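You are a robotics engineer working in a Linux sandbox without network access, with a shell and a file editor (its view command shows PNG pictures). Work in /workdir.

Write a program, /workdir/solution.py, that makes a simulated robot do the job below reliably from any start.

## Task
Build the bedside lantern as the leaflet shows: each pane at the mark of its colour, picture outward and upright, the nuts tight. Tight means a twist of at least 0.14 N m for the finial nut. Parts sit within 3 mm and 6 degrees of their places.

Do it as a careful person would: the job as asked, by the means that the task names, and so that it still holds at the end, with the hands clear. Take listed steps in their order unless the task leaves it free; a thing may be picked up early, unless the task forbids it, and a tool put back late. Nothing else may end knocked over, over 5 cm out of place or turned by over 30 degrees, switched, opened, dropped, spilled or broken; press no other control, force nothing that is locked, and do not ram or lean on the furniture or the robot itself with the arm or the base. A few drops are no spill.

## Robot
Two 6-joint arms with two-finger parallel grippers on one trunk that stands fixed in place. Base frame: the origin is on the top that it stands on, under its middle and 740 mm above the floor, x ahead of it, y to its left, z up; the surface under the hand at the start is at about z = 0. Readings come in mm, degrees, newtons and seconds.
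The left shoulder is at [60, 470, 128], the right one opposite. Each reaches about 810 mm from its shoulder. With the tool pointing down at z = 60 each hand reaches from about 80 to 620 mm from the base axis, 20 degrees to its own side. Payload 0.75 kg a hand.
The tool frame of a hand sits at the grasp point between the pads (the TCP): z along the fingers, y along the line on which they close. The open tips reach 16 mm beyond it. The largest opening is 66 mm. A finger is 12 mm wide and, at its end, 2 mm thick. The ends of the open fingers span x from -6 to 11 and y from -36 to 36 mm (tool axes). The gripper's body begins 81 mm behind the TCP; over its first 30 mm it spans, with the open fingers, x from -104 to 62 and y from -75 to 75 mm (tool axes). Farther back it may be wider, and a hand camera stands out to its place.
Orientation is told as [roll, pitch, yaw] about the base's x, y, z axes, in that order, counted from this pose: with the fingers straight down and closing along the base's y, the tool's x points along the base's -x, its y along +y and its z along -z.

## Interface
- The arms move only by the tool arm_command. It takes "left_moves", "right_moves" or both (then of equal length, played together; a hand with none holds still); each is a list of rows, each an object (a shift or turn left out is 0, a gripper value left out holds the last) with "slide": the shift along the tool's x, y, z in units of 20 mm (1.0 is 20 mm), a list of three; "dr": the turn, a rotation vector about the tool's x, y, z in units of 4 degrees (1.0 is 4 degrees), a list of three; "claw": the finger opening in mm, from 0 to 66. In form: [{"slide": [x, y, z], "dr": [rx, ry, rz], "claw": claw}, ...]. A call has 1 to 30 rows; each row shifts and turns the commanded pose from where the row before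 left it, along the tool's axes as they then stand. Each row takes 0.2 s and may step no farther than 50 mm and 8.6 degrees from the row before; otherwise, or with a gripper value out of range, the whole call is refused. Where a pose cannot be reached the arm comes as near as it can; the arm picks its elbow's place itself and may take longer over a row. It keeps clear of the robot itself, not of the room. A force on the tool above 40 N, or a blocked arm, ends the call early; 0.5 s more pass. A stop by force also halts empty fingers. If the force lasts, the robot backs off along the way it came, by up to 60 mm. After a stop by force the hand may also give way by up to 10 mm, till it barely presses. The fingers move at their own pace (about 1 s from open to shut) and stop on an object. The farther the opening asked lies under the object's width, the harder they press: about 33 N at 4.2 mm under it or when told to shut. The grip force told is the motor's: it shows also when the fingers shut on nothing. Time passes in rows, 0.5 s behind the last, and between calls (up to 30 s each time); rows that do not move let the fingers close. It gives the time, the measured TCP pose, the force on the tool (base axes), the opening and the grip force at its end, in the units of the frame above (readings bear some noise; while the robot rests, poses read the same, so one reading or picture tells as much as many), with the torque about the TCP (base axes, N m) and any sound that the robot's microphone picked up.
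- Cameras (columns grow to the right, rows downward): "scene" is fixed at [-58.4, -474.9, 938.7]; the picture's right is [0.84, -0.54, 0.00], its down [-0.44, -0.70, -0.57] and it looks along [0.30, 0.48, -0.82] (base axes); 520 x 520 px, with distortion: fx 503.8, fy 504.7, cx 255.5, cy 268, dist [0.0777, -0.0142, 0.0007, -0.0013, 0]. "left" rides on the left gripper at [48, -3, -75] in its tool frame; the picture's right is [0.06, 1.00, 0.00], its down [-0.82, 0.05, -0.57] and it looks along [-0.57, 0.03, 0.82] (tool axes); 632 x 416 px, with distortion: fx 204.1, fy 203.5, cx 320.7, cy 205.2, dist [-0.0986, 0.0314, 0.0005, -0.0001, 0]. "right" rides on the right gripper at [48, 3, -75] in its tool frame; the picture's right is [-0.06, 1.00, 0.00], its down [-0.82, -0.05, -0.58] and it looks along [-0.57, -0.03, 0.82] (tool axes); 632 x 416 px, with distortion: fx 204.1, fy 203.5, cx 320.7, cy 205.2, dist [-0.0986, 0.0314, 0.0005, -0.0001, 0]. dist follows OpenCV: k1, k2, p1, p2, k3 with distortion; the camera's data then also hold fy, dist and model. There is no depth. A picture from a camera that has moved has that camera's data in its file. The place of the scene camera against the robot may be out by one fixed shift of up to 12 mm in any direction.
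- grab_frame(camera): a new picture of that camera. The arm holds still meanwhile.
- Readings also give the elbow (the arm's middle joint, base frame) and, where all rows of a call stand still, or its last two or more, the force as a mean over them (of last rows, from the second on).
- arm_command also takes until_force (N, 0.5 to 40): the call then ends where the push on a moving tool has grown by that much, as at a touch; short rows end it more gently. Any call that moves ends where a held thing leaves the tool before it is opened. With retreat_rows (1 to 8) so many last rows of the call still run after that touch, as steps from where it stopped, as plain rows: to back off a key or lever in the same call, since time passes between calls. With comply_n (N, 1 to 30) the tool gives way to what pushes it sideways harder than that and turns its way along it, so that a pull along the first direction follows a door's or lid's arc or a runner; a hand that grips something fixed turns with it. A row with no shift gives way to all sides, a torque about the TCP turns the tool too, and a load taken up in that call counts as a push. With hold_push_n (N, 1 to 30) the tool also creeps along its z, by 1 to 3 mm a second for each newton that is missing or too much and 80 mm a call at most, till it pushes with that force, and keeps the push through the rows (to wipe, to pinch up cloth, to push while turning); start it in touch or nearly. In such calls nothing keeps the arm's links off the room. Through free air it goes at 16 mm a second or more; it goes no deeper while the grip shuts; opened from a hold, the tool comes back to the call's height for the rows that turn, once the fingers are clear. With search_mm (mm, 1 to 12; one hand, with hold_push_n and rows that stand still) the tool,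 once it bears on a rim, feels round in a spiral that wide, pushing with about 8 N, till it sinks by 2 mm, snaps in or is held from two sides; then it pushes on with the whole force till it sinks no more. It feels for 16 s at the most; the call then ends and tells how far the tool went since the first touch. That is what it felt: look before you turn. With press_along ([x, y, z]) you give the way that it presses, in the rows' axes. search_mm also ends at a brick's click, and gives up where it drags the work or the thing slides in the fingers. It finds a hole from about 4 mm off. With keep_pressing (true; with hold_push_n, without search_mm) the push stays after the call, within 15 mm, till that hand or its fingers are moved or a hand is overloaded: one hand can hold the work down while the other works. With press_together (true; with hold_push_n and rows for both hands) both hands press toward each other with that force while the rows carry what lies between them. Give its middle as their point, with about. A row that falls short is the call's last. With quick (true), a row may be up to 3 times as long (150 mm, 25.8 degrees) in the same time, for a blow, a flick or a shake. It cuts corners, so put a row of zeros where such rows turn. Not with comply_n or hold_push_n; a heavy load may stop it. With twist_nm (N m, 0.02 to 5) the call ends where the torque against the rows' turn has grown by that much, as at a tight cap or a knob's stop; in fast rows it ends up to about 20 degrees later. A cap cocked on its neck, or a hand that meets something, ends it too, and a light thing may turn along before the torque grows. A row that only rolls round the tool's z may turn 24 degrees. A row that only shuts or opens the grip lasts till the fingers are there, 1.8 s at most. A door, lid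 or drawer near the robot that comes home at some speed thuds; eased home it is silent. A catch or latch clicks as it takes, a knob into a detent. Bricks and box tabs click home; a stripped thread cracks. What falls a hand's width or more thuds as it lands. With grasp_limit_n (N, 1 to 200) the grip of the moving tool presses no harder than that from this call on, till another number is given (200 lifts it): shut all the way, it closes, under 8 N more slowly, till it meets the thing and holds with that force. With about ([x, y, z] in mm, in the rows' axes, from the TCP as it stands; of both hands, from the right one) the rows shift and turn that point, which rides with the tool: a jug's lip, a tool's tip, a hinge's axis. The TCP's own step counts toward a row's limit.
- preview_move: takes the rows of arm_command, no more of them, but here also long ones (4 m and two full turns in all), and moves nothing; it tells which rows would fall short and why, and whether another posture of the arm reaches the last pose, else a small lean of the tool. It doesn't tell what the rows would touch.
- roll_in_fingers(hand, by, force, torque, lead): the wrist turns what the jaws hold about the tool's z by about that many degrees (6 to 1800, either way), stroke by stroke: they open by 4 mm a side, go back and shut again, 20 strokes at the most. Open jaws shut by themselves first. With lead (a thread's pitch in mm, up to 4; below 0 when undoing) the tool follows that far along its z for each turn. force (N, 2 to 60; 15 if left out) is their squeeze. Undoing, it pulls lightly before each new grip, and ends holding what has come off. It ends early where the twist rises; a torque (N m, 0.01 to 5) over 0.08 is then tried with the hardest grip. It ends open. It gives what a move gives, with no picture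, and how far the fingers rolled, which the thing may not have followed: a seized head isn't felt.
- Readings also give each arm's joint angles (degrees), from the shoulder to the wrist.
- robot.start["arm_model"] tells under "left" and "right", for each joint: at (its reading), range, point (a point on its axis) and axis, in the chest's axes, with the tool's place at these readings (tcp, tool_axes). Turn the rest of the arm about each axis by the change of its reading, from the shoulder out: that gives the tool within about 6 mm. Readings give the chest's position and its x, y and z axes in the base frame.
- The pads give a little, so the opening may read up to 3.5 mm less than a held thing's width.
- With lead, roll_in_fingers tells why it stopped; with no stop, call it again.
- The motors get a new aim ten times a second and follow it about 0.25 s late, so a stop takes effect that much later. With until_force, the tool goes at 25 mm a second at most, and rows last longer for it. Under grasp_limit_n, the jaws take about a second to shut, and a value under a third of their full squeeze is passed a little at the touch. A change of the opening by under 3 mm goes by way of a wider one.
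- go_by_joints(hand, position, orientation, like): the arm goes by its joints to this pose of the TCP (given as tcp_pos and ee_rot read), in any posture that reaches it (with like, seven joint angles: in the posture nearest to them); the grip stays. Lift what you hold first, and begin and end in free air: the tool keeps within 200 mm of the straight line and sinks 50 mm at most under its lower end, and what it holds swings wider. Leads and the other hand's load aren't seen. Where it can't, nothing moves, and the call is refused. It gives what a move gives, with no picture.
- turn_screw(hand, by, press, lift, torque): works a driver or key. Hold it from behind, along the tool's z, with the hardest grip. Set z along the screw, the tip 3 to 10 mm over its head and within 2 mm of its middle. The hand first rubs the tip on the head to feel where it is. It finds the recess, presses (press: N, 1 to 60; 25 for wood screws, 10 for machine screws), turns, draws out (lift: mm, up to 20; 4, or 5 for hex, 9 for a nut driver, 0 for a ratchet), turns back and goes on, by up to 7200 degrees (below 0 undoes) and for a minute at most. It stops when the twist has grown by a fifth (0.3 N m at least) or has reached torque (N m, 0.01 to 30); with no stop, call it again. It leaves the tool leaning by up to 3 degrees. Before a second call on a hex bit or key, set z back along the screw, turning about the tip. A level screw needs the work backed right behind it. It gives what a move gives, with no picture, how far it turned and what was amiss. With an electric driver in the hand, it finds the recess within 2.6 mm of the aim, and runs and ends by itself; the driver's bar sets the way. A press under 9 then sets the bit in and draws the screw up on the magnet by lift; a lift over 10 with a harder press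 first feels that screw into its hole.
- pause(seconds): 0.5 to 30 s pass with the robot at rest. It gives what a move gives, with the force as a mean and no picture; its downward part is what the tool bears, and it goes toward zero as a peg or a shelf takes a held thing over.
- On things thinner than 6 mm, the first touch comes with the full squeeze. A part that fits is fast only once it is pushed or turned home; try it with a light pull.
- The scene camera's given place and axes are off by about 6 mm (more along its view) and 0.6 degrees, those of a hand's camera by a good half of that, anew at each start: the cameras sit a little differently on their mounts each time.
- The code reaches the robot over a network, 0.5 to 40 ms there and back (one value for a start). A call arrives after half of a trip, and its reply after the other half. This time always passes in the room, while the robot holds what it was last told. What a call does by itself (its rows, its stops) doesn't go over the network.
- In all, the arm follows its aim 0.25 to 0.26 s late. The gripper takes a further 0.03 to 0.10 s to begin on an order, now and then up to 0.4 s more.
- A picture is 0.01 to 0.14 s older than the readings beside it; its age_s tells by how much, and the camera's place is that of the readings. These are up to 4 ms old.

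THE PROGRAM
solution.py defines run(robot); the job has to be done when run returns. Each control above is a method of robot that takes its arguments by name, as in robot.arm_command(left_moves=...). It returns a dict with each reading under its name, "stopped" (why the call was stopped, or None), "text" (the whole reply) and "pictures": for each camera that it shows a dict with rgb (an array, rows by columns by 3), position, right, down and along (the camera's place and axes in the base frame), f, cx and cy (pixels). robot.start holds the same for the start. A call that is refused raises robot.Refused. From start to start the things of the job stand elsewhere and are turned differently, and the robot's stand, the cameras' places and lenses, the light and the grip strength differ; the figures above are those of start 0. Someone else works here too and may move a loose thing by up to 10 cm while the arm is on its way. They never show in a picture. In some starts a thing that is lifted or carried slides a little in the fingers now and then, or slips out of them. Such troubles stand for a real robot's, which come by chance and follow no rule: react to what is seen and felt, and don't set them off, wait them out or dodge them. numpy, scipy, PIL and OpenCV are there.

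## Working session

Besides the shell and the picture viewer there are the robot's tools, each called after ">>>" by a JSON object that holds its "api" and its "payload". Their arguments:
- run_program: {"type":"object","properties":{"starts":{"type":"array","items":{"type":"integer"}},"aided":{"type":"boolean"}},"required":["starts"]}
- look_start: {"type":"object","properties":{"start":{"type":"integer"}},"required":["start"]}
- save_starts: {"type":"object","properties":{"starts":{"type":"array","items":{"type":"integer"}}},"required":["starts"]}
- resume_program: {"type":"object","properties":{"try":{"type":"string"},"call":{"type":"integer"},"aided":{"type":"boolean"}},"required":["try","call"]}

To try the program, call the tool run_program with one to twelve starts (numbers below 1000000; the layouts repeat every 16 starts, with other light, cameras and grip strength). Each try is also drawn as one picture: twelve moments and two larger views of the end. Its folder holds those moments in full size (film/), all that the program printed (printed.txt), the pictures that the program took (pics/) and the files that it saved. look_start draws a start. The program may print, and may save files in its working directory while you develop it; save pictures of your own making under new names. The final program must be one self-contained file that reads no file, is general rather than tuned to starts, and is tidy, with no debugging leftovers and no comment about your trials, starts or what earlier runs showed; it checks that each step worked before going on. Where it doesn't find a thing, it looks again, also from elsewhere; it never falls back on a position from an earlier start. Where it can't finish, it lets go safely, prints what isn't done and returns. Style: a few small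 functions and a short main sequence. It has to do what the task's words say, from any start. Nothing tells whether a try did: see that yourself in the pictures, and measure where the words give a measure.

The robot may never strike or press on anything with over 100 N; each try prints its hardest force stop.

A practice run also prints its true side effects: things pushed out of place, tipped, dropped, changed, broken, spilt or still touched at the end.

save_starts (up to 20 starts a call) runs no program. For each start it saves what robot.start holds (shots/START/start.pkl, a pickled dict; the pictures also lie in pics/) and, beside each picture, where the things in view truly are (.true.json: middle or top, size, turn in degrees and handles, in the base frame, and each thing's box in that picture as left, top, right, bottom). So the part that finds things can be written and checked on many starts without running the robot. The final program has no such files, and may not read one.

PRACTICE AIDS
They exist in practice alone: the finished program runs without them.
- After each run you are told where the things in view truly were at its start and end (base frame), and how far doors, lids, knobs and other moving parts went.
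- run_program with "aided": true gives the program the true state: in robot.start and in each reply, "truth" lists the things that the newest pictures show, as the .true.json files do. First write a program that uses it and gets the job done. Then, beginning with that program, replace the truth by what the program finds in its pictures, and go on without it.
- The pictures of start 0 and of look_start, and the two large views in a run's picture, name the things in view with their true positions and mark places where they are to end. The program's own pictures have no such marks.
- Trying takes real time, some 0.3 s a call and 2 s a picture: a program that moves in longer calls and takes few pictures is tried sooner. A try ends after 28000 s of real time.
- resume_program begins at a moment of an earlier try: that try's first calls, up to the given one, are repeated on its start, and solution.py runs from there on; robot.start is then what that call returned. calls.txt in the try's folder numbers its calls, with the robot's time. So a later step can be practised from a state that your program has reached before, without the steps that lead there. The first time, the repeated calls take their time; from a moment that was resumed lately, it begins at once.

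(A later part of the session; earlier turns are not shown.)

```bash
cd /workdir && ls && wc -l src/*.py devtools.py
```

```text
__pycache__
build.sh
dev.py
devtools.py
kin.py
main.py
old
pics
runs
shots
solution.py
src
start0
tools
vis0.py
vis1.py
  113 src/a_geometry.py
  122 src/b_shapes.py
  246 src/c_vision.py
  206 src/d_arm.py
  261 src/e_look.py
  121 src/f_plan.py
  183 src/g_handle.py
  159 src/h_steps.py
  106 devtools.py
 1517 total
```

```bash
cd /workdir && cat src/a_geometry.py src/b_shapes.py
```

```text
"""Builds the bedside lantern: candle, posts, panes, top frame, nuts and roof on the base.

The hand cameras find the parts by colour and then follow them by their edges. One Kalman filter holds
the poses of all parts and the errors of both arms, so each picture also calibrates the arm that took it.
Lengths are in mm and angles in degrees; a pose is a 4 x 4 matrix.
"""
import contextlib
import functools
import itertools
import math
import operator

import cv2
import numpy as np
from numpy.linalg import inv, norm
from scipy.spatial import ConvexHull
from scipy.spatial.transform import Rotation

RAD = math.pi / 180
X, Y, Z = np.eye(3)
first = operator.itemgetter(0)


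class Failure(Exception):
    """The job cannot be finished."""


class Mishap(Failure):
    """A step went wrong, but may be tried again."""


# ---------------------------------------------------------------- geometry

def pose(shift=(0, 0, 0), turn=(0, 0, 0)):
    result = np.eye(4)
    result[:3, :3] = cv2.Rodrigues(np.array(turn, float) * RAD)[0]
    result[:3, 3] = shift
    return result


def unpose(frame):
    """Shift and rotation vector of a pose, as six numbers."""
    return np.r_[frame[:3, 3], Rotation.from_matrix(frame[:3, :3]).as_rotvec(degrees=True)]


def nudged(frame, step):
    return frame @ pose(step[:3], step[3:])


def shifted(frame, shift):
    return pose(shift) @ frame


def between(start, end, share):
    return nudged(start, share * unpose(inv(start) @ end))


def moved(frame, points):
    return np.asarray(points, float) @ frame[:3, :3].T + frame[:3, 3]


def unit(vectors):
    return vectors / (norm(vectors, axis=-1, keepdims=True) + 1e-12)


def heading(vector):
    return math.degrees(math.atan2(vector[1], vector[0]))


def tilt(frame):
    return math.degrees(math.acos(np.clip(frame[2, 2], -1, 1)))


def adjoint(frame):
    """Turns a small step in the frame's own axes into a twist in its parent's axes."""
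    axes = frame[:3, :3]
    return np.block([[axes, np.cross(frame[:3, 3], axes.T).T * RAD], [np.zeros((3, 3)), axes]])


def pointing(place, yaw, lean=0, bank=0):
    """Tool pose with the fingers down, leaning forward along the yaw and banked to the side."""
    return pose(place, yaw * Z) @ pose(turn=(180 - lean) * Y) @ pose(turn=bank * X)


# ---------------------------------------------------------------- kinematics

UPPER_ARM, FOREARM, HAND = 305.94, 300.0, 199.7
LINKS = ((0, Z), (0, Y), (UPPER_ARM, Y), (0, Z), (FOREARM, Y), (0, Z))
LOWEST = np.array([-170, -85, 16, -150, 18, -168])
HIGHEST = np.array([170, 76, 158, 150, 121, 168])


def joint_frames(root, angles):
    """The frames of the six joints, and last that of the tool."""
    frames = []
    for (length, axis), angle in zip(LINKS, angles):
        root = root @ pose(length * Z, angle * axis)
        frames.append(root)
    return frames + [root @ pose(HAND * Z)]


def joint_angles(root, tool):
    """Inverse kinematics, elbow up. Out of reach, the elbow comes out straight."""
    tool = inv(root) @ tool
    wrist = tool[:3, 3] - HAND * tool[:3, 2]
    elbow = math.acos(np.clip((wrist @ wrist - UPPER_ARM ** 2 - FOREARM ** 2) / (2 * UPPER_ARM * FOREARM), -1, 1))
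    shoulder = (math.atan2(norm(wrist[:2]), wrist[2])
                - math.atan2(FOREARM * math.sin(elbow), UPPER_ARM + FOREARM * math.cos(elbow)))
    rest = inv(pose(turn=heading(wrist) * Z) @ pose(turn=(shoulder + elbow) / RAD * Y)) @ tool
    return np.array([heading(wrist), shoulder / RAD, elbow / RAD,
                     heading(rest[:2, 2]), tilt(rest), heading(rest[2, :2] * (-1, 1))])


# ---------------------------------------------------------------- shapes

def box(low, high):
    return np.array(list(itertools.product(*zip(low, high))), float)


def circle(radius, height, corners=24, centre=(0, 0)):
    angles = (np.arange(corners) + 0.5) * 2 * math.pi / corners
    return np.c_[centre[0] + radius * np.cos(angles), centre[1] + radius * np.sin(angles), np.full(corners, height)]


def lathe(profile, corners=24, centre=(0, 0)):
    return np.vstack([circle(radius, height, corners, centre) for radius, height in profile])


def rectangle(low, high, height):
    return box((*low, height), (*high, height))[[0, 2, 6, 4]]


def fourfold(*parts):
    return [moved(pose(turn=90 * k * Z), part) for k in range(4) for part in parts]


class Shape:
    """Convex solids and loops drawn on their top faces, with sample points along all edges."""

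    def __init__(self, solids, loops=(), spacing=3.0):
        self.solids, self.planes, edges = solids, [], []
        for corners in solids:
            hull = ConvexHull(corners)
            self.planes.append(np.unique(hull.equations.round(5), axis=0))
            for i, neighbours in enumerate(hull.neighbors):
                for j in neighbours[neighbours > i]:
                    faces = hull.equations[[i, j], :3]
                    if faces[0] @ faces[1] < 0.9999:
                        edges.append((*corners[np.intersect1d(hull.simplices[i], hull.simplices[j])], *faces))
        edges += [(a, b, Z, Z) for loop in loops for a, b in zip(loop, np.roll(loop, 1, axis=0))]
        rows = []
        for a, b, one, other in edges:
            count = math.ceil(norm(b - a) / spacing)
            rows += [(a + (b - a) * (k + 0.5) / count, (b - a) / count, one, other) for k in range(count)]
        self.samples = np.array(rows)
        bend = (self.samples[:, 2] * self.samples[:, 3]).sum(1)
        self.sharp = (bend < 0.8) | (bend > 0.9999)
        corners = np.vstack(solids)
        self.middle = (corners.min(0) + corners.max(0)) / 2
        self.radius = norm(corners - self.middle, axis=1).max()
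        points = np.vstack([corners, self.samples[:, 0]])
        self.points = points[np.unique((points / 5).round(), axis=0, return_index=True)[1]]

    def edges(self, eye):
        """Points and steps along the outline and the sharp edges that face an eye."""
        front = ((eye - self.samples[:, :1]) * self.samples[:, 2:]).sum(2) > 0
        return self.samples[(front[:, 0] != front[:, 1]) | (front[:, 0] & self.sharp), :2]

    def hides(self, points, eye):
        hidden, rays = np.zeros(len(points), bool), unit(points - eye)
        if not np.any(norm(np.cross(self.middle - eye, rays), axis=1) < self.radius):
            return hidden
        for planes in self.planes:
            near = points @ planes[:, :3].T + planes[:, 3] + 0.2
            rate = planes[:, :3] @ eye + planes[:, 3] + 0.2 - near + 1e-9
            crossing = -near / rate
            hidden |= np.where(rate < 0, crossing, 0).max(1).clip(0) < np.where(rate > 0, crossing, 1).min(1).clip(None, 1)
        return hidden

    def distances(self, points):
        return np.min([(points @ planes[:, :3].T + planes[:, 3]).max(-1) for planes in self.planes], axis=0)


def gap_between(one, here, other, there):
    """A lower bound for the distance between two placed shapes; below zero where they overlap."""
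    apart = norm(moved(here, one.middle) - moved(there, other.middle)) - one.radius - other.radius
    if apart > 50:
        return apart
    relative = inv(there) @ here
    return min(other.distances(moved(relative, one.points)).min(), one.distances(moved(inv(relative), other.points)).min())


def gap_among(these, those):
    return min((gap_between(*one, *other) for one in these for other in those), default=np.inf)


BOARD_TOP, BASE_TOP, ROD_TOP, PITCH, SOCKET = 9, 22, 154, 55, 18
POST_HEIGHT, PANE_HEIGHT, FRAME_HEIGHT = 120, 115, 8
ROD = lathe([(2.1, BASE_TOP), (2.1, ROD_TOP)], 12, (PITCH, PITCH))
BASE = Shape([box((-80, -80, 0), (80, 80, BASE_TOP)), *fourfold(ROD)],
             fourfold(rectangle((64.9, -25.4), (74.9, 25.4), BASE_TOP)), 4)
POST = Shape([box((-11, -11, 0), (11, 11, POST_HEIGHT))],
             [circle(2.8, POST_HEIGHT, 12), *fourfold(rectangle((6.7, -2), (11, 2), POST_HEIGHT))])
PANE = Shape([box((-1.5, -48, 0), (1.5, 48, PANE_HEIGHT))])
FRAME = Shape([box((-75, -75, 0), (75, 75, FRAME_HEIGHT))],
              [rectangle((-34, -34), (34, 34), FRAME_HEIGHT), *fourfold(circle(2.8, FRAME_HEIGHT, 12, (PITCH, PITCH)))])
NUT = Shape([lathe([(9.8, 0), (9.8, 12.7), (2.2, 24)])], spacing=2)
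CANDLE = Shape([lathe([(19, 0), (19, 38)]), lathe([(2, 38), (4.3, 45), (0.8, 58)], 12)])
ROOF = Shape([box((-33, -33, 0), (33, 33, 6)), np.vstack([box((-40, -40, 6), (40, 40, 10)), rectangle((-4, -4), (4, 4), 28)]),
              lathe([(6, 28), (6, 43), (4.8, 44)], 12)])

FINGER = np.array([(8.8, 0.25, 16.5), (-1.15, -0.12, 15.5), (15.2, 17.5, -19), (-18.5, 4.74, -31)])


def fingers(gap):
    return [(FINGER + gap / 2 * Y) * (1, side, 1) for side in (1, -1)]


@functools.lru_cache(None)
def jaws(gap):
    finger = np.vstack([rectangle((-2, 0), (9.5, 2.5), 16.5), box((-27, 0, -68), (27, 24, -35))]) + gap / 2 * Y
    return Shape([finger, finger * (1, -1, 1)], spacing=6)


HOUSING = Shape([box((-31, -81, -100), (31, 81, -64)), box((27, -16, -97), (67, 16, -68)),
                 box((-110, -27, -139), (-36, 27, -80)), box((-36, -36, -228), (36, 36, -97))], spacing=12)
ARM_TUBE = Shape([box((-38, -38, -30), (38, 38, FOREARM - 30))], spacing=25)
BOARD_SIZE = np.array([340, 780])
BOARD = Shape([box((*-BOARD_SIZE / 2, 0), (*BOARD_SIZE / 2, BOARD_TOP - 2))], spacing=500)
LEAFLET = Shape([np.vstack([rectangle((200, -215), (400, 215), 0), rectangle((372, -215), (378, 215), 275)])], spacing=20)
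TABLE = Shape([box((-400, -900, -100), (900, 900, -2)), box((830, -900, 0), (930, 900, 900))], spacing=500)
MAST = Shape([lathe([(50, 0), (50, 40), (33, 100)], 12), np.vstack([circle(22, 100, 8), circle(35, 900, 8, (-290, 0))])], spacing=15)
ARM_FOOT = Shape([box((-105, -105, -128), (105, 105, -105)), lathe([(80, -128), (80, 30)], 8)], spacing=20)
```

```bash
cd /workdir && cat src/c_vision.py src/d_arm.py
```

```text
# ---------------------------------------------------------------- pictures

def camera_pose(picture):
    result = pose(picture["position"])
    result[:3, :3] = Rotation.from_matrix(np.c_[picture["right"], picture["down"], picture["along"]]).as_matrix()
    return result


class Photo:
    """A picture from a hand's camera, with the arm's reading and the part that its own fingers leave free."""

    def __init__(self, picture, arm):
        self.arm, self.reading, self.gap, self.rgb = arm, arm.reading, arm.gap, picture["rgb"]
        self.angles, self.other_arm = arm.joints.angles, arm.other.body(arm.other.joints.angles, arm.other.gap)
        self.focal = np.array([picture["f"], picture["fy"]])
        self.centre = np.array([picture["cx"], picture["cy"]])
        self.dist = np.array(picture["dist"], float)

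    def free(self):
        height, width = self.rgb.shape[:2]
        free = np.pad(np.ones((height - 64, width - 8), np.uint8), ((4, 60), (4, 4)))
        for finger, border in zip(fingers(self.gap), (width, 0)):
            a, b, c, d = self.pixels(moved(inv(self.arm.camera.local), finger))
            outline = np.int32([[b, a, c, c - (0, 14), (border, c[1] - 22), (border, height), (d[0], height), d]])
            cv2.polylines(cv2.fillPoly(free, outline, 0), outline, True, 0, 7)
        return free

    @functools.lru_cache(4)
    def smoothed(self):
        return cv2.GaussianBlur(np.sqrt(self.rgb.astype(np.float32) + 8) / 5, (0, 0), 0.6)

    @property
    def eye(self):
        return self.arm.tool_at(self.angles) @ self.arm.camera.local

    @contextlib.contextmanager
    def recalled(self):
        """For the while, sets the arm's estimate to where this photo was taken."""
        present = self.arm.reading
        self.arm.follow(self.reading)
        yield
        self.arm.follow(present)

    def pixels(self, points):
        """Where points, given in the camera's axes, lie in the picture."""
        x, y = np.moveaxis(np.clip(points[..., :2] / np.maximum(points[..., 2:], 1e-3), -3, 3), -1, 0)
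        k1, k2, p1, p2 = self.dist[:4]
        square = x * x + y * y
        gain = 1 + k1 * square + k2 * square ** 2 + 2 * (p1 * y + p2 * x)
        return np.stack([x * gain + p2 * square, y * gain + p1 * square], -1) * self.focal + self.centre

    def shows(self, points):
        column, row = np.moveaxis(self.pixels(points).round().astype(int), -1, 0)
        height, width = self.free.shape
        return (self.free[row.clip(0, height - 1), column.clip(0, width - 1)] > 0) & (points[..., 2] > 20)

    def project(self, frame, edges):
        """Pixels and normals of edge samples, their lengths in pixels, and how a step of the frame moves them."""
        points = moved(frame, edges[:, 0])
        pixels = self.pixels(points)
        slope = (self.pixels(points[:, None] + 0.01 * frame[:3, :3].T) - pixels[:, None]) * 100
        along = np.einsum("nk,nkj->nj", edges[:, 1], slope)
        normals = unit(along)[:, ::-1] * (-1, 1)
        across = np.einsum("nkj,nj->nk", slope, normals)
        return pixels, normals, norm(along, axis=1), np.c_[across, np.cross(edges[:, 0], across) * RAD]

    def contrast(self, pixels, normals, reach):
        """Edge strength across each sample, in steps of half a pixel from -reach to reach."""
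        offsets = np.arange(-reach - 0.5, reach + 0.6, 0.5)[:, None]
        values = 0
        for side in (-1.2, 0, 1.2):
            where = np.float32((pixels + side * normals[:, ::-1] * (1, -1))[:, None] + offsets * normals[:, None])
            values += cv2.remap(self.smoothed(), where, None, cv2.INTER_CUBIC, borderMode=cv2.BORDER_REPLICATE) / 3
        return norm(values[:, 2:] - values[:, :-2], axis=-1)


def nearest_edges(strength, reach):
    """Offset in pixels and trust of the best edge in each contrast profile."""
    inner, offsets = strength[:, 1:-1], np.arange(-reach + 0.5, reach, 0.5)
    peaks = (inner >= strength[:, :-2]) & (inner > strength[:, 2:])
    best = (peaks * np.sqrt(inner) * np.exp(-(offsets / reach) ** 2)).argmax(1)
    rows = np.arange(len(best))
    a, b, c = (strength[rows, best + k] for k in range(3))
    trust = peaks[rows, best] * np.clip(b / 0.09 - 0.3, 0, 1)
    return offsets[best] + np.clip(0.25 * (a - c) / np.minimum(a - 2 * b + c, -1e-6), -0.5, 0.5), trust


def coarse_step(views, cov):
    """Random search, within the uncertainty, for the step that lays the edges best on those in the photos."""
    projected = [photo.project(frame, edges[::1 + len(edges) * len(views) // 250]) for photo, frame, edges in views]
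    _, _, lengths, slopes = map(np.concatenate, zip(*projected))
    slopes = slopes @ np.linalg.cholesky(cov)
    spread = np.percentile(norm(slopes, axis=1), 70)
    if spread < 0.7:
        return np.zeros(6)
    reach = int(min(4 * spread + 3, 60))
    strength = np.vstack([view[0].contrast(pixels, normals, reach) for view, (pixels, normals, _, _) in zip(views, projected)])
    strength = strength / (strength + 0.12)
    strength = (strength - cv2.blur(strength, (25, 1))) * np.float32(lengths.clip(0, 3) / lengths.clip(0, 3).sum())[:, None]
    random, best, size = np.random.default_rng(0), np.zeros((1, 6)), 1.2
    while size * spread > 0.25:
        steps = np.vstack([best, best[random.integers(len(best), size=1200)] + size * random.normal(size=(1200, 6))])
        smooth = cv2.GaussianBlur(strength, (25, 1), min(4, 0.5 * size * spread))
        columns = (2 * (steps @ slopes.T + reach) + 0.5).astype(int).clip(0, 4 * reach)
        score = smooth[np.arange(len(slopes)), columns].sum(1) - 0.002 * (steps ** 2).sum(1)
        best, size = steps[np.argsort(-score)[:20]], size * 0.5
    return np.linalg.cholesky(cov) @ best[0]


def fit_edges(photo, frame, edges, cov):
    """The step of the frame that fits the picture, its covariance, and the share of edges that are found."""
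    step = coarse_step([(photo, frame, edges)], cov)
    for reach in (3, 2, 2):
        pixels, normals, lengths, slopes = photo.project(nudged(frame, step), edges)
        offsets, trust = nearest_edges(photo.contrast(pixels, normals, reach), reach)
        wanted, lengths = offsets + slopes @ step, lengths.clip(0, 4) / 4
        for scale in (reach / 2, 0.7, 0.5):
            weights = trust * lengths / (1 + ((slopes @ step - wanted) / scale) ** 2) ** 2 / 0.5 ** 2
            left = inv(inv(cov) + slopes.T @ (slopes * weights[:, None]))
            step = left @ slopes.T @ (weights * wanted)
    return step, left, (trust * lengths)[abs(slopes @ step - wanted) < 0.8].sum() / lengths.sum()


# ---------------------------------------------------------------- the estimate

class Node:
    """A frame that rides on a parent; its small error is six numbers of the filter's state."""

    def __init__(self, scene, parent=None, local=np.eye(4), slack=np.zeros(6), shape=None, name=""):
        self.scene, self.shape, self.name, self.grasp = scene, shape, name, None
        self.columns = slice(len(scene.cov), len(scene.cov) + 6)
        scene.cov = np.pad(scene.cov, (0, 6))
        scene.nodes.append(self)
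        self.put(parent, local, slack)

    def put(self, parent, local, slack, depth=0):
        """Moves the frame to a new parent, on which it is guided for `depth` upward."""
        self.parent, self.local, self.depth = parent, local, depth
        self.scene.cov[self.columns] = self.scene.cov[:, self.columns] = 0
        self.loosen(slack)

    def loosen(self, slack):
        self.scene.cov[self.columns, self.columns] += np.diag(np.square(slack))

    def correct(self, step):
        self.local = nudged(self.local, step)

    @property
    def world(self):
        return self.local if self.parent is None else self.parent.world @ self.local

    def own_twists(self):
        return adjoint(self.world)

    def twists(self):
        """How each number of the state moves this frame."""
        twists = np.zeros((6, len(self.scene.cov))) if self.parent is None else self.parent.twists()
        twists[:, self.columns] = self.own_twists()
        return twists


class Joints(Node):
    """The joints of an arm, whose true angles lie off the readings by constant amounts."""
    angles = offsets = np.zeros(6)

    def correct(self, step):
        self.offsets = self.offsets + step

    @property
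    def world(self):
        return joint_frames(self.parent.world, self.angles + self.offsets)[-1]

    def own_twists(self):
        frames = joint_frames(self.parent.world, self.angles + self.offsets)
        return np.array([adjoint(frame)[:, 3:] @ axis for frame, (_, axis) in zip(frames, LINKS)]).T


class Scene:
    """All frames, and the covariance of their errors."""

    def __init__(self):
        self.cov, self.nodes = np.zeros((0, 0)), []
        self.fixtures = [(TABLE, pose()), (MAST, pose())]
        self.table, self.board = Node(self), pose()

    def floor(self, point, margin=0):
        """The height of the board or the table under a point."""
        return BOARD_TOP * bool(np.all(abs(moved(inv(self.board), point)[:2]) < BOARD_SIZE / 2 + margin))

    @property
    def things(self):
        return [node for node in self.nodes if node.shape is not None]

    def clearance(self, body, ignored=()):
        """The distance between some placed shapes and all else but the arms."""
        return gap_among(body, [(thing.shape, thing.world) for thing in self.things if thing not in ignored] + self.fixtures)

    def visible_edges(self, photo, thing, frame):
        """The edges that the photo would show of a thing at this pose, with those of all parts mounted on it."""
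        eye, seen = photo.eye, []
        parts = [part for part in self.things if thing in (part, part.parent)]
        placed = [(part.shape, frame @ inv(thing.world) @ part.world) for part in parts]
        for shape, place in placed:
            edges = shape.edges(moved(inv(place), eye[:3, 3]))
            seen.append(np.stack([moved(place, edges[:, 0]), edges[:, 1] @ place[:3, :3].T], 1))
        edges = np.vstack(seen)
        edges = edges[photo.shows(moved(inv(eye), edges[:, 0]))]
        placed += [(other.shape, other.world) for other in self.things if other not in parts]
        for shape, place in placed + photo.other_arm:
            edges = edges[~shape.hides(moved(inv(place), edges[:, 0]), moved(inv(place), eye[:3, 3]))]
        return np.stack([moved(inv(frame), edges[:, 0]), edges[:, 1] @ frame[:3, :3]], 1)

    def relation(self, camera, thing):
        """How the state moves a thing against a camera, and the covariance of that."""
        effect = inv(adjoint(thing.world)) @ (thing.twists() - camera.twists())
        return effect, effect @ self.cov @ effect.T + np.diag(np.square([0.12, 0.12, 0.12, 0.06, 0.06, 0.06]))

    def update(self, camera, thing, step, left):
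        """Takes in that the thing, seen from the camera, lies this step away, with this covariance left."""
        effect, cov = self.relation(camera, thing)
        gain = self.cov @ effect.T @ inv(cov)
        self.cov = self.cov - gain @ (cov - left) @ gain.T
        self.cov = (self.cov + self.cov.T) / 2
        for node in self.nodes:
            node.correct(gain[node.columns] @ step)

    def hint(self, photo, thing, frame, slack):
        """Takes in a rough sighting of the thing."""
        camera, weights = photo.arm.camera, 1 / np.square(slack)
        with photo.recalled():
            left = inv(inv(self.relation(camera, thing)[1]) + np.diag(weights))
            self.update(camera, thing, left @ (weights * unpose(inv(thing.world) @ frame)), left)

    def measure(self, photo, thing, edges=None, needed=0.4):
        """Fits a thing to a photo and, if enough of its edges are found, updates all. None if it is not in view."""
        camera = photo.arm.camera
        edges = self.visible_edges(photo, thing, thing.world) if edges is None else edges
        if len(edges) < 12:
            return None
        step, left, found = fit_edges(photo, inv(camera.world) @ thing.world, edges, self.relation(camera, thing)[1])
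        if found >= needed:
            self.update(camera, thing, step, left)
        return found


# ---------------------------------------------------------------- the arms

REACH_OF_JOINTS = np.array([9, 9, 7, 4, 4, 2])


class Arm:
    """One arm: its calibrated tool and camera, and its motion."""

    def __init__(self, robot, scene, name):
        self.robot, self.scene, self.name = robot, scene, name
        self.side = 1 if name == "left" else -1
        self.root = pose((60, 470 * self.side, 128))
        self.other, self.mount, self.tension = None, None, np.zeros(6)
        scene.fixtures.append((ARM_FOOT, self.root))
        self.stand = Node(scene, None, self.root, (4, 2, 1.5, 0.25, 0.25, 0.25))
        self.joints = Joints(scene, self.stand, slack=(0.8, 0.5, 0.5, 2.5, 1.5, 2.5))
        self.tool = Node(scene, self.joints, slack=(0.5, 0.5, 0.7, 0.15, 0.15, 0.15))
        picture = robot.start["pictures"][name]
        self.note(robot.start)
        self.command, self.claw, self.in_step = self.reading, 66, False
        self.camera = Node(scene, self.tool, inv(self.reading) @ camera_pose(picture), (2.5, 2.5, 5, 0.3, 0.3, 0.3))

    def note(self, reply):
        self.reply = reply
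        turn = Rotation.from_euler("xyz", reply[self.name + "_ee_rot"], degrees=True).as_rotvec(degrees=True)
        self.follow(pose(reply[self.name + "_tcp_pos"], turn) @ pose(turn=180 * Y))
        self.gap = reply[self.name + "_finger_gap"]
        self.force, self.twist = np.array(reply[self.name + "_contact_force"]), reply[self.name + "_moment"][2]

    def follow(self, reading):
        angles = joint_angles(self.root, reading)
        if self.joints.angles.any():
            travel = min(norm((angles - self.joints.angles) * (2, 2, 2, 1, 1, 1)) / 150, 1)
            self.tool.loosen(np.array([0.25, 0.25, 0.25, 0.06, 0.06, 0.06]) * math.sqrt(travel))
        self.reading, self.joints.angles = reading, angles

    def solve(self, tool):
        """The joint readings at which the tool truly has this pose."""
        return joint_angles(self.stand.local, tool @ inv(self.tool.local)) - self.joints.offsets

    def tool_at(self, angles):
        return joint_frames(self.stand.local, angles + self.joints.offsets)[-1] @ self.tool.local

    def reaches(self, tool):
        angles = self.solve(tool)
        return bool(np.all((LOWEST <= angles) & (angles <= HIGHEST)))

    def play(self, path, claw=None):
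        """Commands a list of joint angles, one for each row."""
        self.claw = self.claw if claw is None else claw
        for batch in itertools.batched(path, 30):
            rows = []
            for angles in batch:
                goal = joint_frames(self.root, angles)[-1]
                step, self.command = unpose(inv(self.command) @ goal), goal
                rows.append({"slide": list(step[:3] / 20), "dr": list(step[3:] / 4), "claw": self.claw})
            self.note(self.robot.arm_command(**{self.name + "_moves": rows}))
            if self.reply["stopped"]:
                self.command, self.in_step = self.reading, False
                return False
        return True

    def get_in_step(self):
        """After a stop the robot's own aim is known only roughly; an absolute move sets it anew."""
        turn = Rotation.from_matrix((self.command @ pose(turn=180 * Y))[:3, :3]).as_euler("xyz", degrees=True)
        with contextlib.suppress(self.robot.Refused):
            self.note(self.robot.go_by_joints(hand=self.name, position=list(self.command[:3, 3]), orientation=list(turn),
                                              like=self.reply[self.name + "_joint angles"]))
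            self.in_step = True

    @property
    def held(self):
        return [thing for thing in self.scene.things if thing.parent is self.tool]

    @property
    def aim(self):
        return joint_angles(self.root, self.command)

    def allowance(self, angles):
        """How far the command has to lie ahead of the joints, against their friction and the arm's weight."""
        upper, fore = np.sin(np.cumsum(angles[1:3]) * RAD)
        load = upper + 0.75 * fore
        return self.tension * (0.1, 0.05 + 0.5 * abs(load), 0.48, 0.1, 0.15, 0.08) - (0, 0.95 * load, 0.5 * fore, 0, 0, 0)

    def rows(self, waypoints, pace, lead=0):
        """Commands, row by row, for a way through the waypoints at about this many mm a row, with a soft start and stop."""
        fine = [self.aim]
        for start, goal in itertools.pairwise([self.joints.angles, *waypoints]):
            count = 1 + int(abs(goal - start).max() / 2)
            for angles in np.linspace(start, goal, count + 1)[1:]:
                self.tension = np.clip(self.tension + (goal - start) / count / 0.12, -1, 1)
                fine.append(angles + self.allowance(angles) + lead)
        frames = [joint_frames(self.root, angles)[-1] for angles in fine]
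        steps = np.array([unpose(inv(a) @ b) for a, b in zip(frames, frames[1:])])
        cost = np.r_[0, np.cumsum(np.maximum(norm(steps[:, :3], axis=1) / pace, norm(steps[:, 3:], axis=1) / 8) + 1e-6)]
        speed = np.ones(1) if cost[-1] <= 0.5 else np.r_[0.5, np.ones(max(math.ceil(cost[-1] - 1), 0)), 0.5]
        marks = np.cumsum(speed) / speed.sum() * cost[-1]
        return list(np.array([np.interp(marks, cost, column) for column in np.array(fine).T]).T)

    def body(self, angles, claw):
        frames = joint_frames(self.stand.local, angles + self.joints.offsets)
        tool = frames[-1] @ self.tool.local
        return [(jaws(round(claw)), tool), (HOUSING, tool), (ARM_TUBE, frames[3])]

    def clearance(self, angles, claw, alone=False):
        """The distance between the arm, with what it holds, and all else."""
        body = self.body(angles, claw) + [(thing.shape, self.tool_at(angles) @ thing.local) for thing in self.held]
        other = [] if alone else self.other.body(self.other.joints.angles, self.other.gap)
        return min(self.scene.clearance(body, self.held), gap_among(body, other) - 25)

    def raised(self, tool, height):
        """This pose higher up, drawn in toward the shoulder as far as the reach demands."""
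        inward = unit((self.root[:3, 3] - tool[:3, 3]) * (1, 1, 0))
        poses = (shifted(tool, height * Z + step * inward) for step in range(0, 200, 10))
        return next(filter(self.reaches, poses), tool)

    def route(self, tool, claw):
        """Joint waypoints of a clear way to this pose, or None."""
        start, goal = self.joints.angles, self.solve(tool)
        if self.clearance(goal, claw) < 3:
            return None
        at_ends = min(self.clearance(start, claw), self.clearance(goal, claw)) - 1.5

        @functools.cache
        def clear(a, b, needed):
            steps = list(np.linspace(a, b, 2 + int(norm(np.subtract(b, a) * REACH_OF_JOINTS) / 20)))
            return all(self.clearance(angles, claw) > needed for angles in steps[3::4] + steps)

        lifts = sorted(itertools.product((0, 40, 90, 160, 240), repeat=2), key=sum)
        detours = [[], [self.home], *([pointing((x, y * self.side, 300), -60 * self.side, 30)] for x in (280, 400) for y in (150, 0))]
        for margin, detour, (up, down) in itertools.product((14, 6), detours, lifts):
            way = [start, *map(self.solve, (self.raised(self.tool.world, up), *detour, self.raised(tool, down))), goal]
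            if all(clear(tuple(a), tuple(b), min(margin, at_ends)) for a, b in itertools.pairwise(way)):
                return way[1:]
        return None

    def try_travel(self, tool, claw=None):
        """By a clear way to a true tool pose. Tells if there was a way."""
        if not self.in_step:
            self.get_in_step()
        way = self.route(tool, max(self.gap, claw or 0))
        if way is None:
            return False
        path = self.rows(way, 35)
        if not self.play(path + path[-1:], claw):
            raise Mishap(f"the {self.name} arm was stopped on its way")
        return True

    def travel(self, tool, claw=None):
        """Goes to a pose, and to that end sends the arms home if they are in each other's way."""
        for mover in (self.other, self, self.other, self):
            if self.try_travel(tool, claw):
                return
            if mover.away:
                mover.try_travel(mover.home)
        raise Mishap(f"the {self.name} arm finds no clear way")

    @property
    def home(self):
        return pointing((135, 345 * self.side, 280), -60 * self.side)

    @property
    def away(self):
        return norm(self.tool.world - self.home) > 40

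    def park(self):
        if self.away:
            self.travel(self.home)

    def slide(self, tool):
        """On a straight line to a true tool pose, keeping up whatever lead the command has over the joints."""
        lead, start = self.aim - self.joints.angles - self.allowance(self.joints.angles), self.tool.world
        count = 1 + int(norm(tool[:3, 3] - start[:3, 3]) / 10)
        return self.play(self.rows([self.solve(between(start, tool, (k + 1) / count)) for k in range(count)], 12, lead))

    def relax(self):
        """Takes the command back to the joints, so that the hand presses on nothing."""
        self.tension = np.zeros(6)
        self.play(self.rows([self.joints.angles], 12))

    def steer(self, point, target):
        """Swings a point of the tool over a target from the wrist alone, whose light joints stick the least."""
        for _ in range(5):
            tool = self.tool.world
            error, wrist = (target - moved(tool, point)) * (1, 1, 0), moved(tool, -HAND * Z)
            if norm(error) < 0.6:
                return
            lever = moved(tool, point) - wrist
            self.slide(pose(wrist, np.cross(lever, error) / (lever @ lever) / RAD) @ pose(-wrist) @ tool)

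    def roll(self, angle):
        """Turns the last joint alone."""
        start = self.aim
        return self.play(np.linspace(start, np.r_[start[:5], angle], 2 + int(abs(angle - start[5]) / 22.5))[1:])

    def grip(self, claw):
        self.play([self.aim] * 3, claw)

    def photo(self):
        picture = self.robot.grab_frame(camera=self.name)["pictures"][self.name]
        if self.mount is None:
            self.mount = inv(self.reading) @ camera_pose(picture)
        self.follow(camera_pose(picture) @ inv(self.mount))
        return Photo(picture, self)
```

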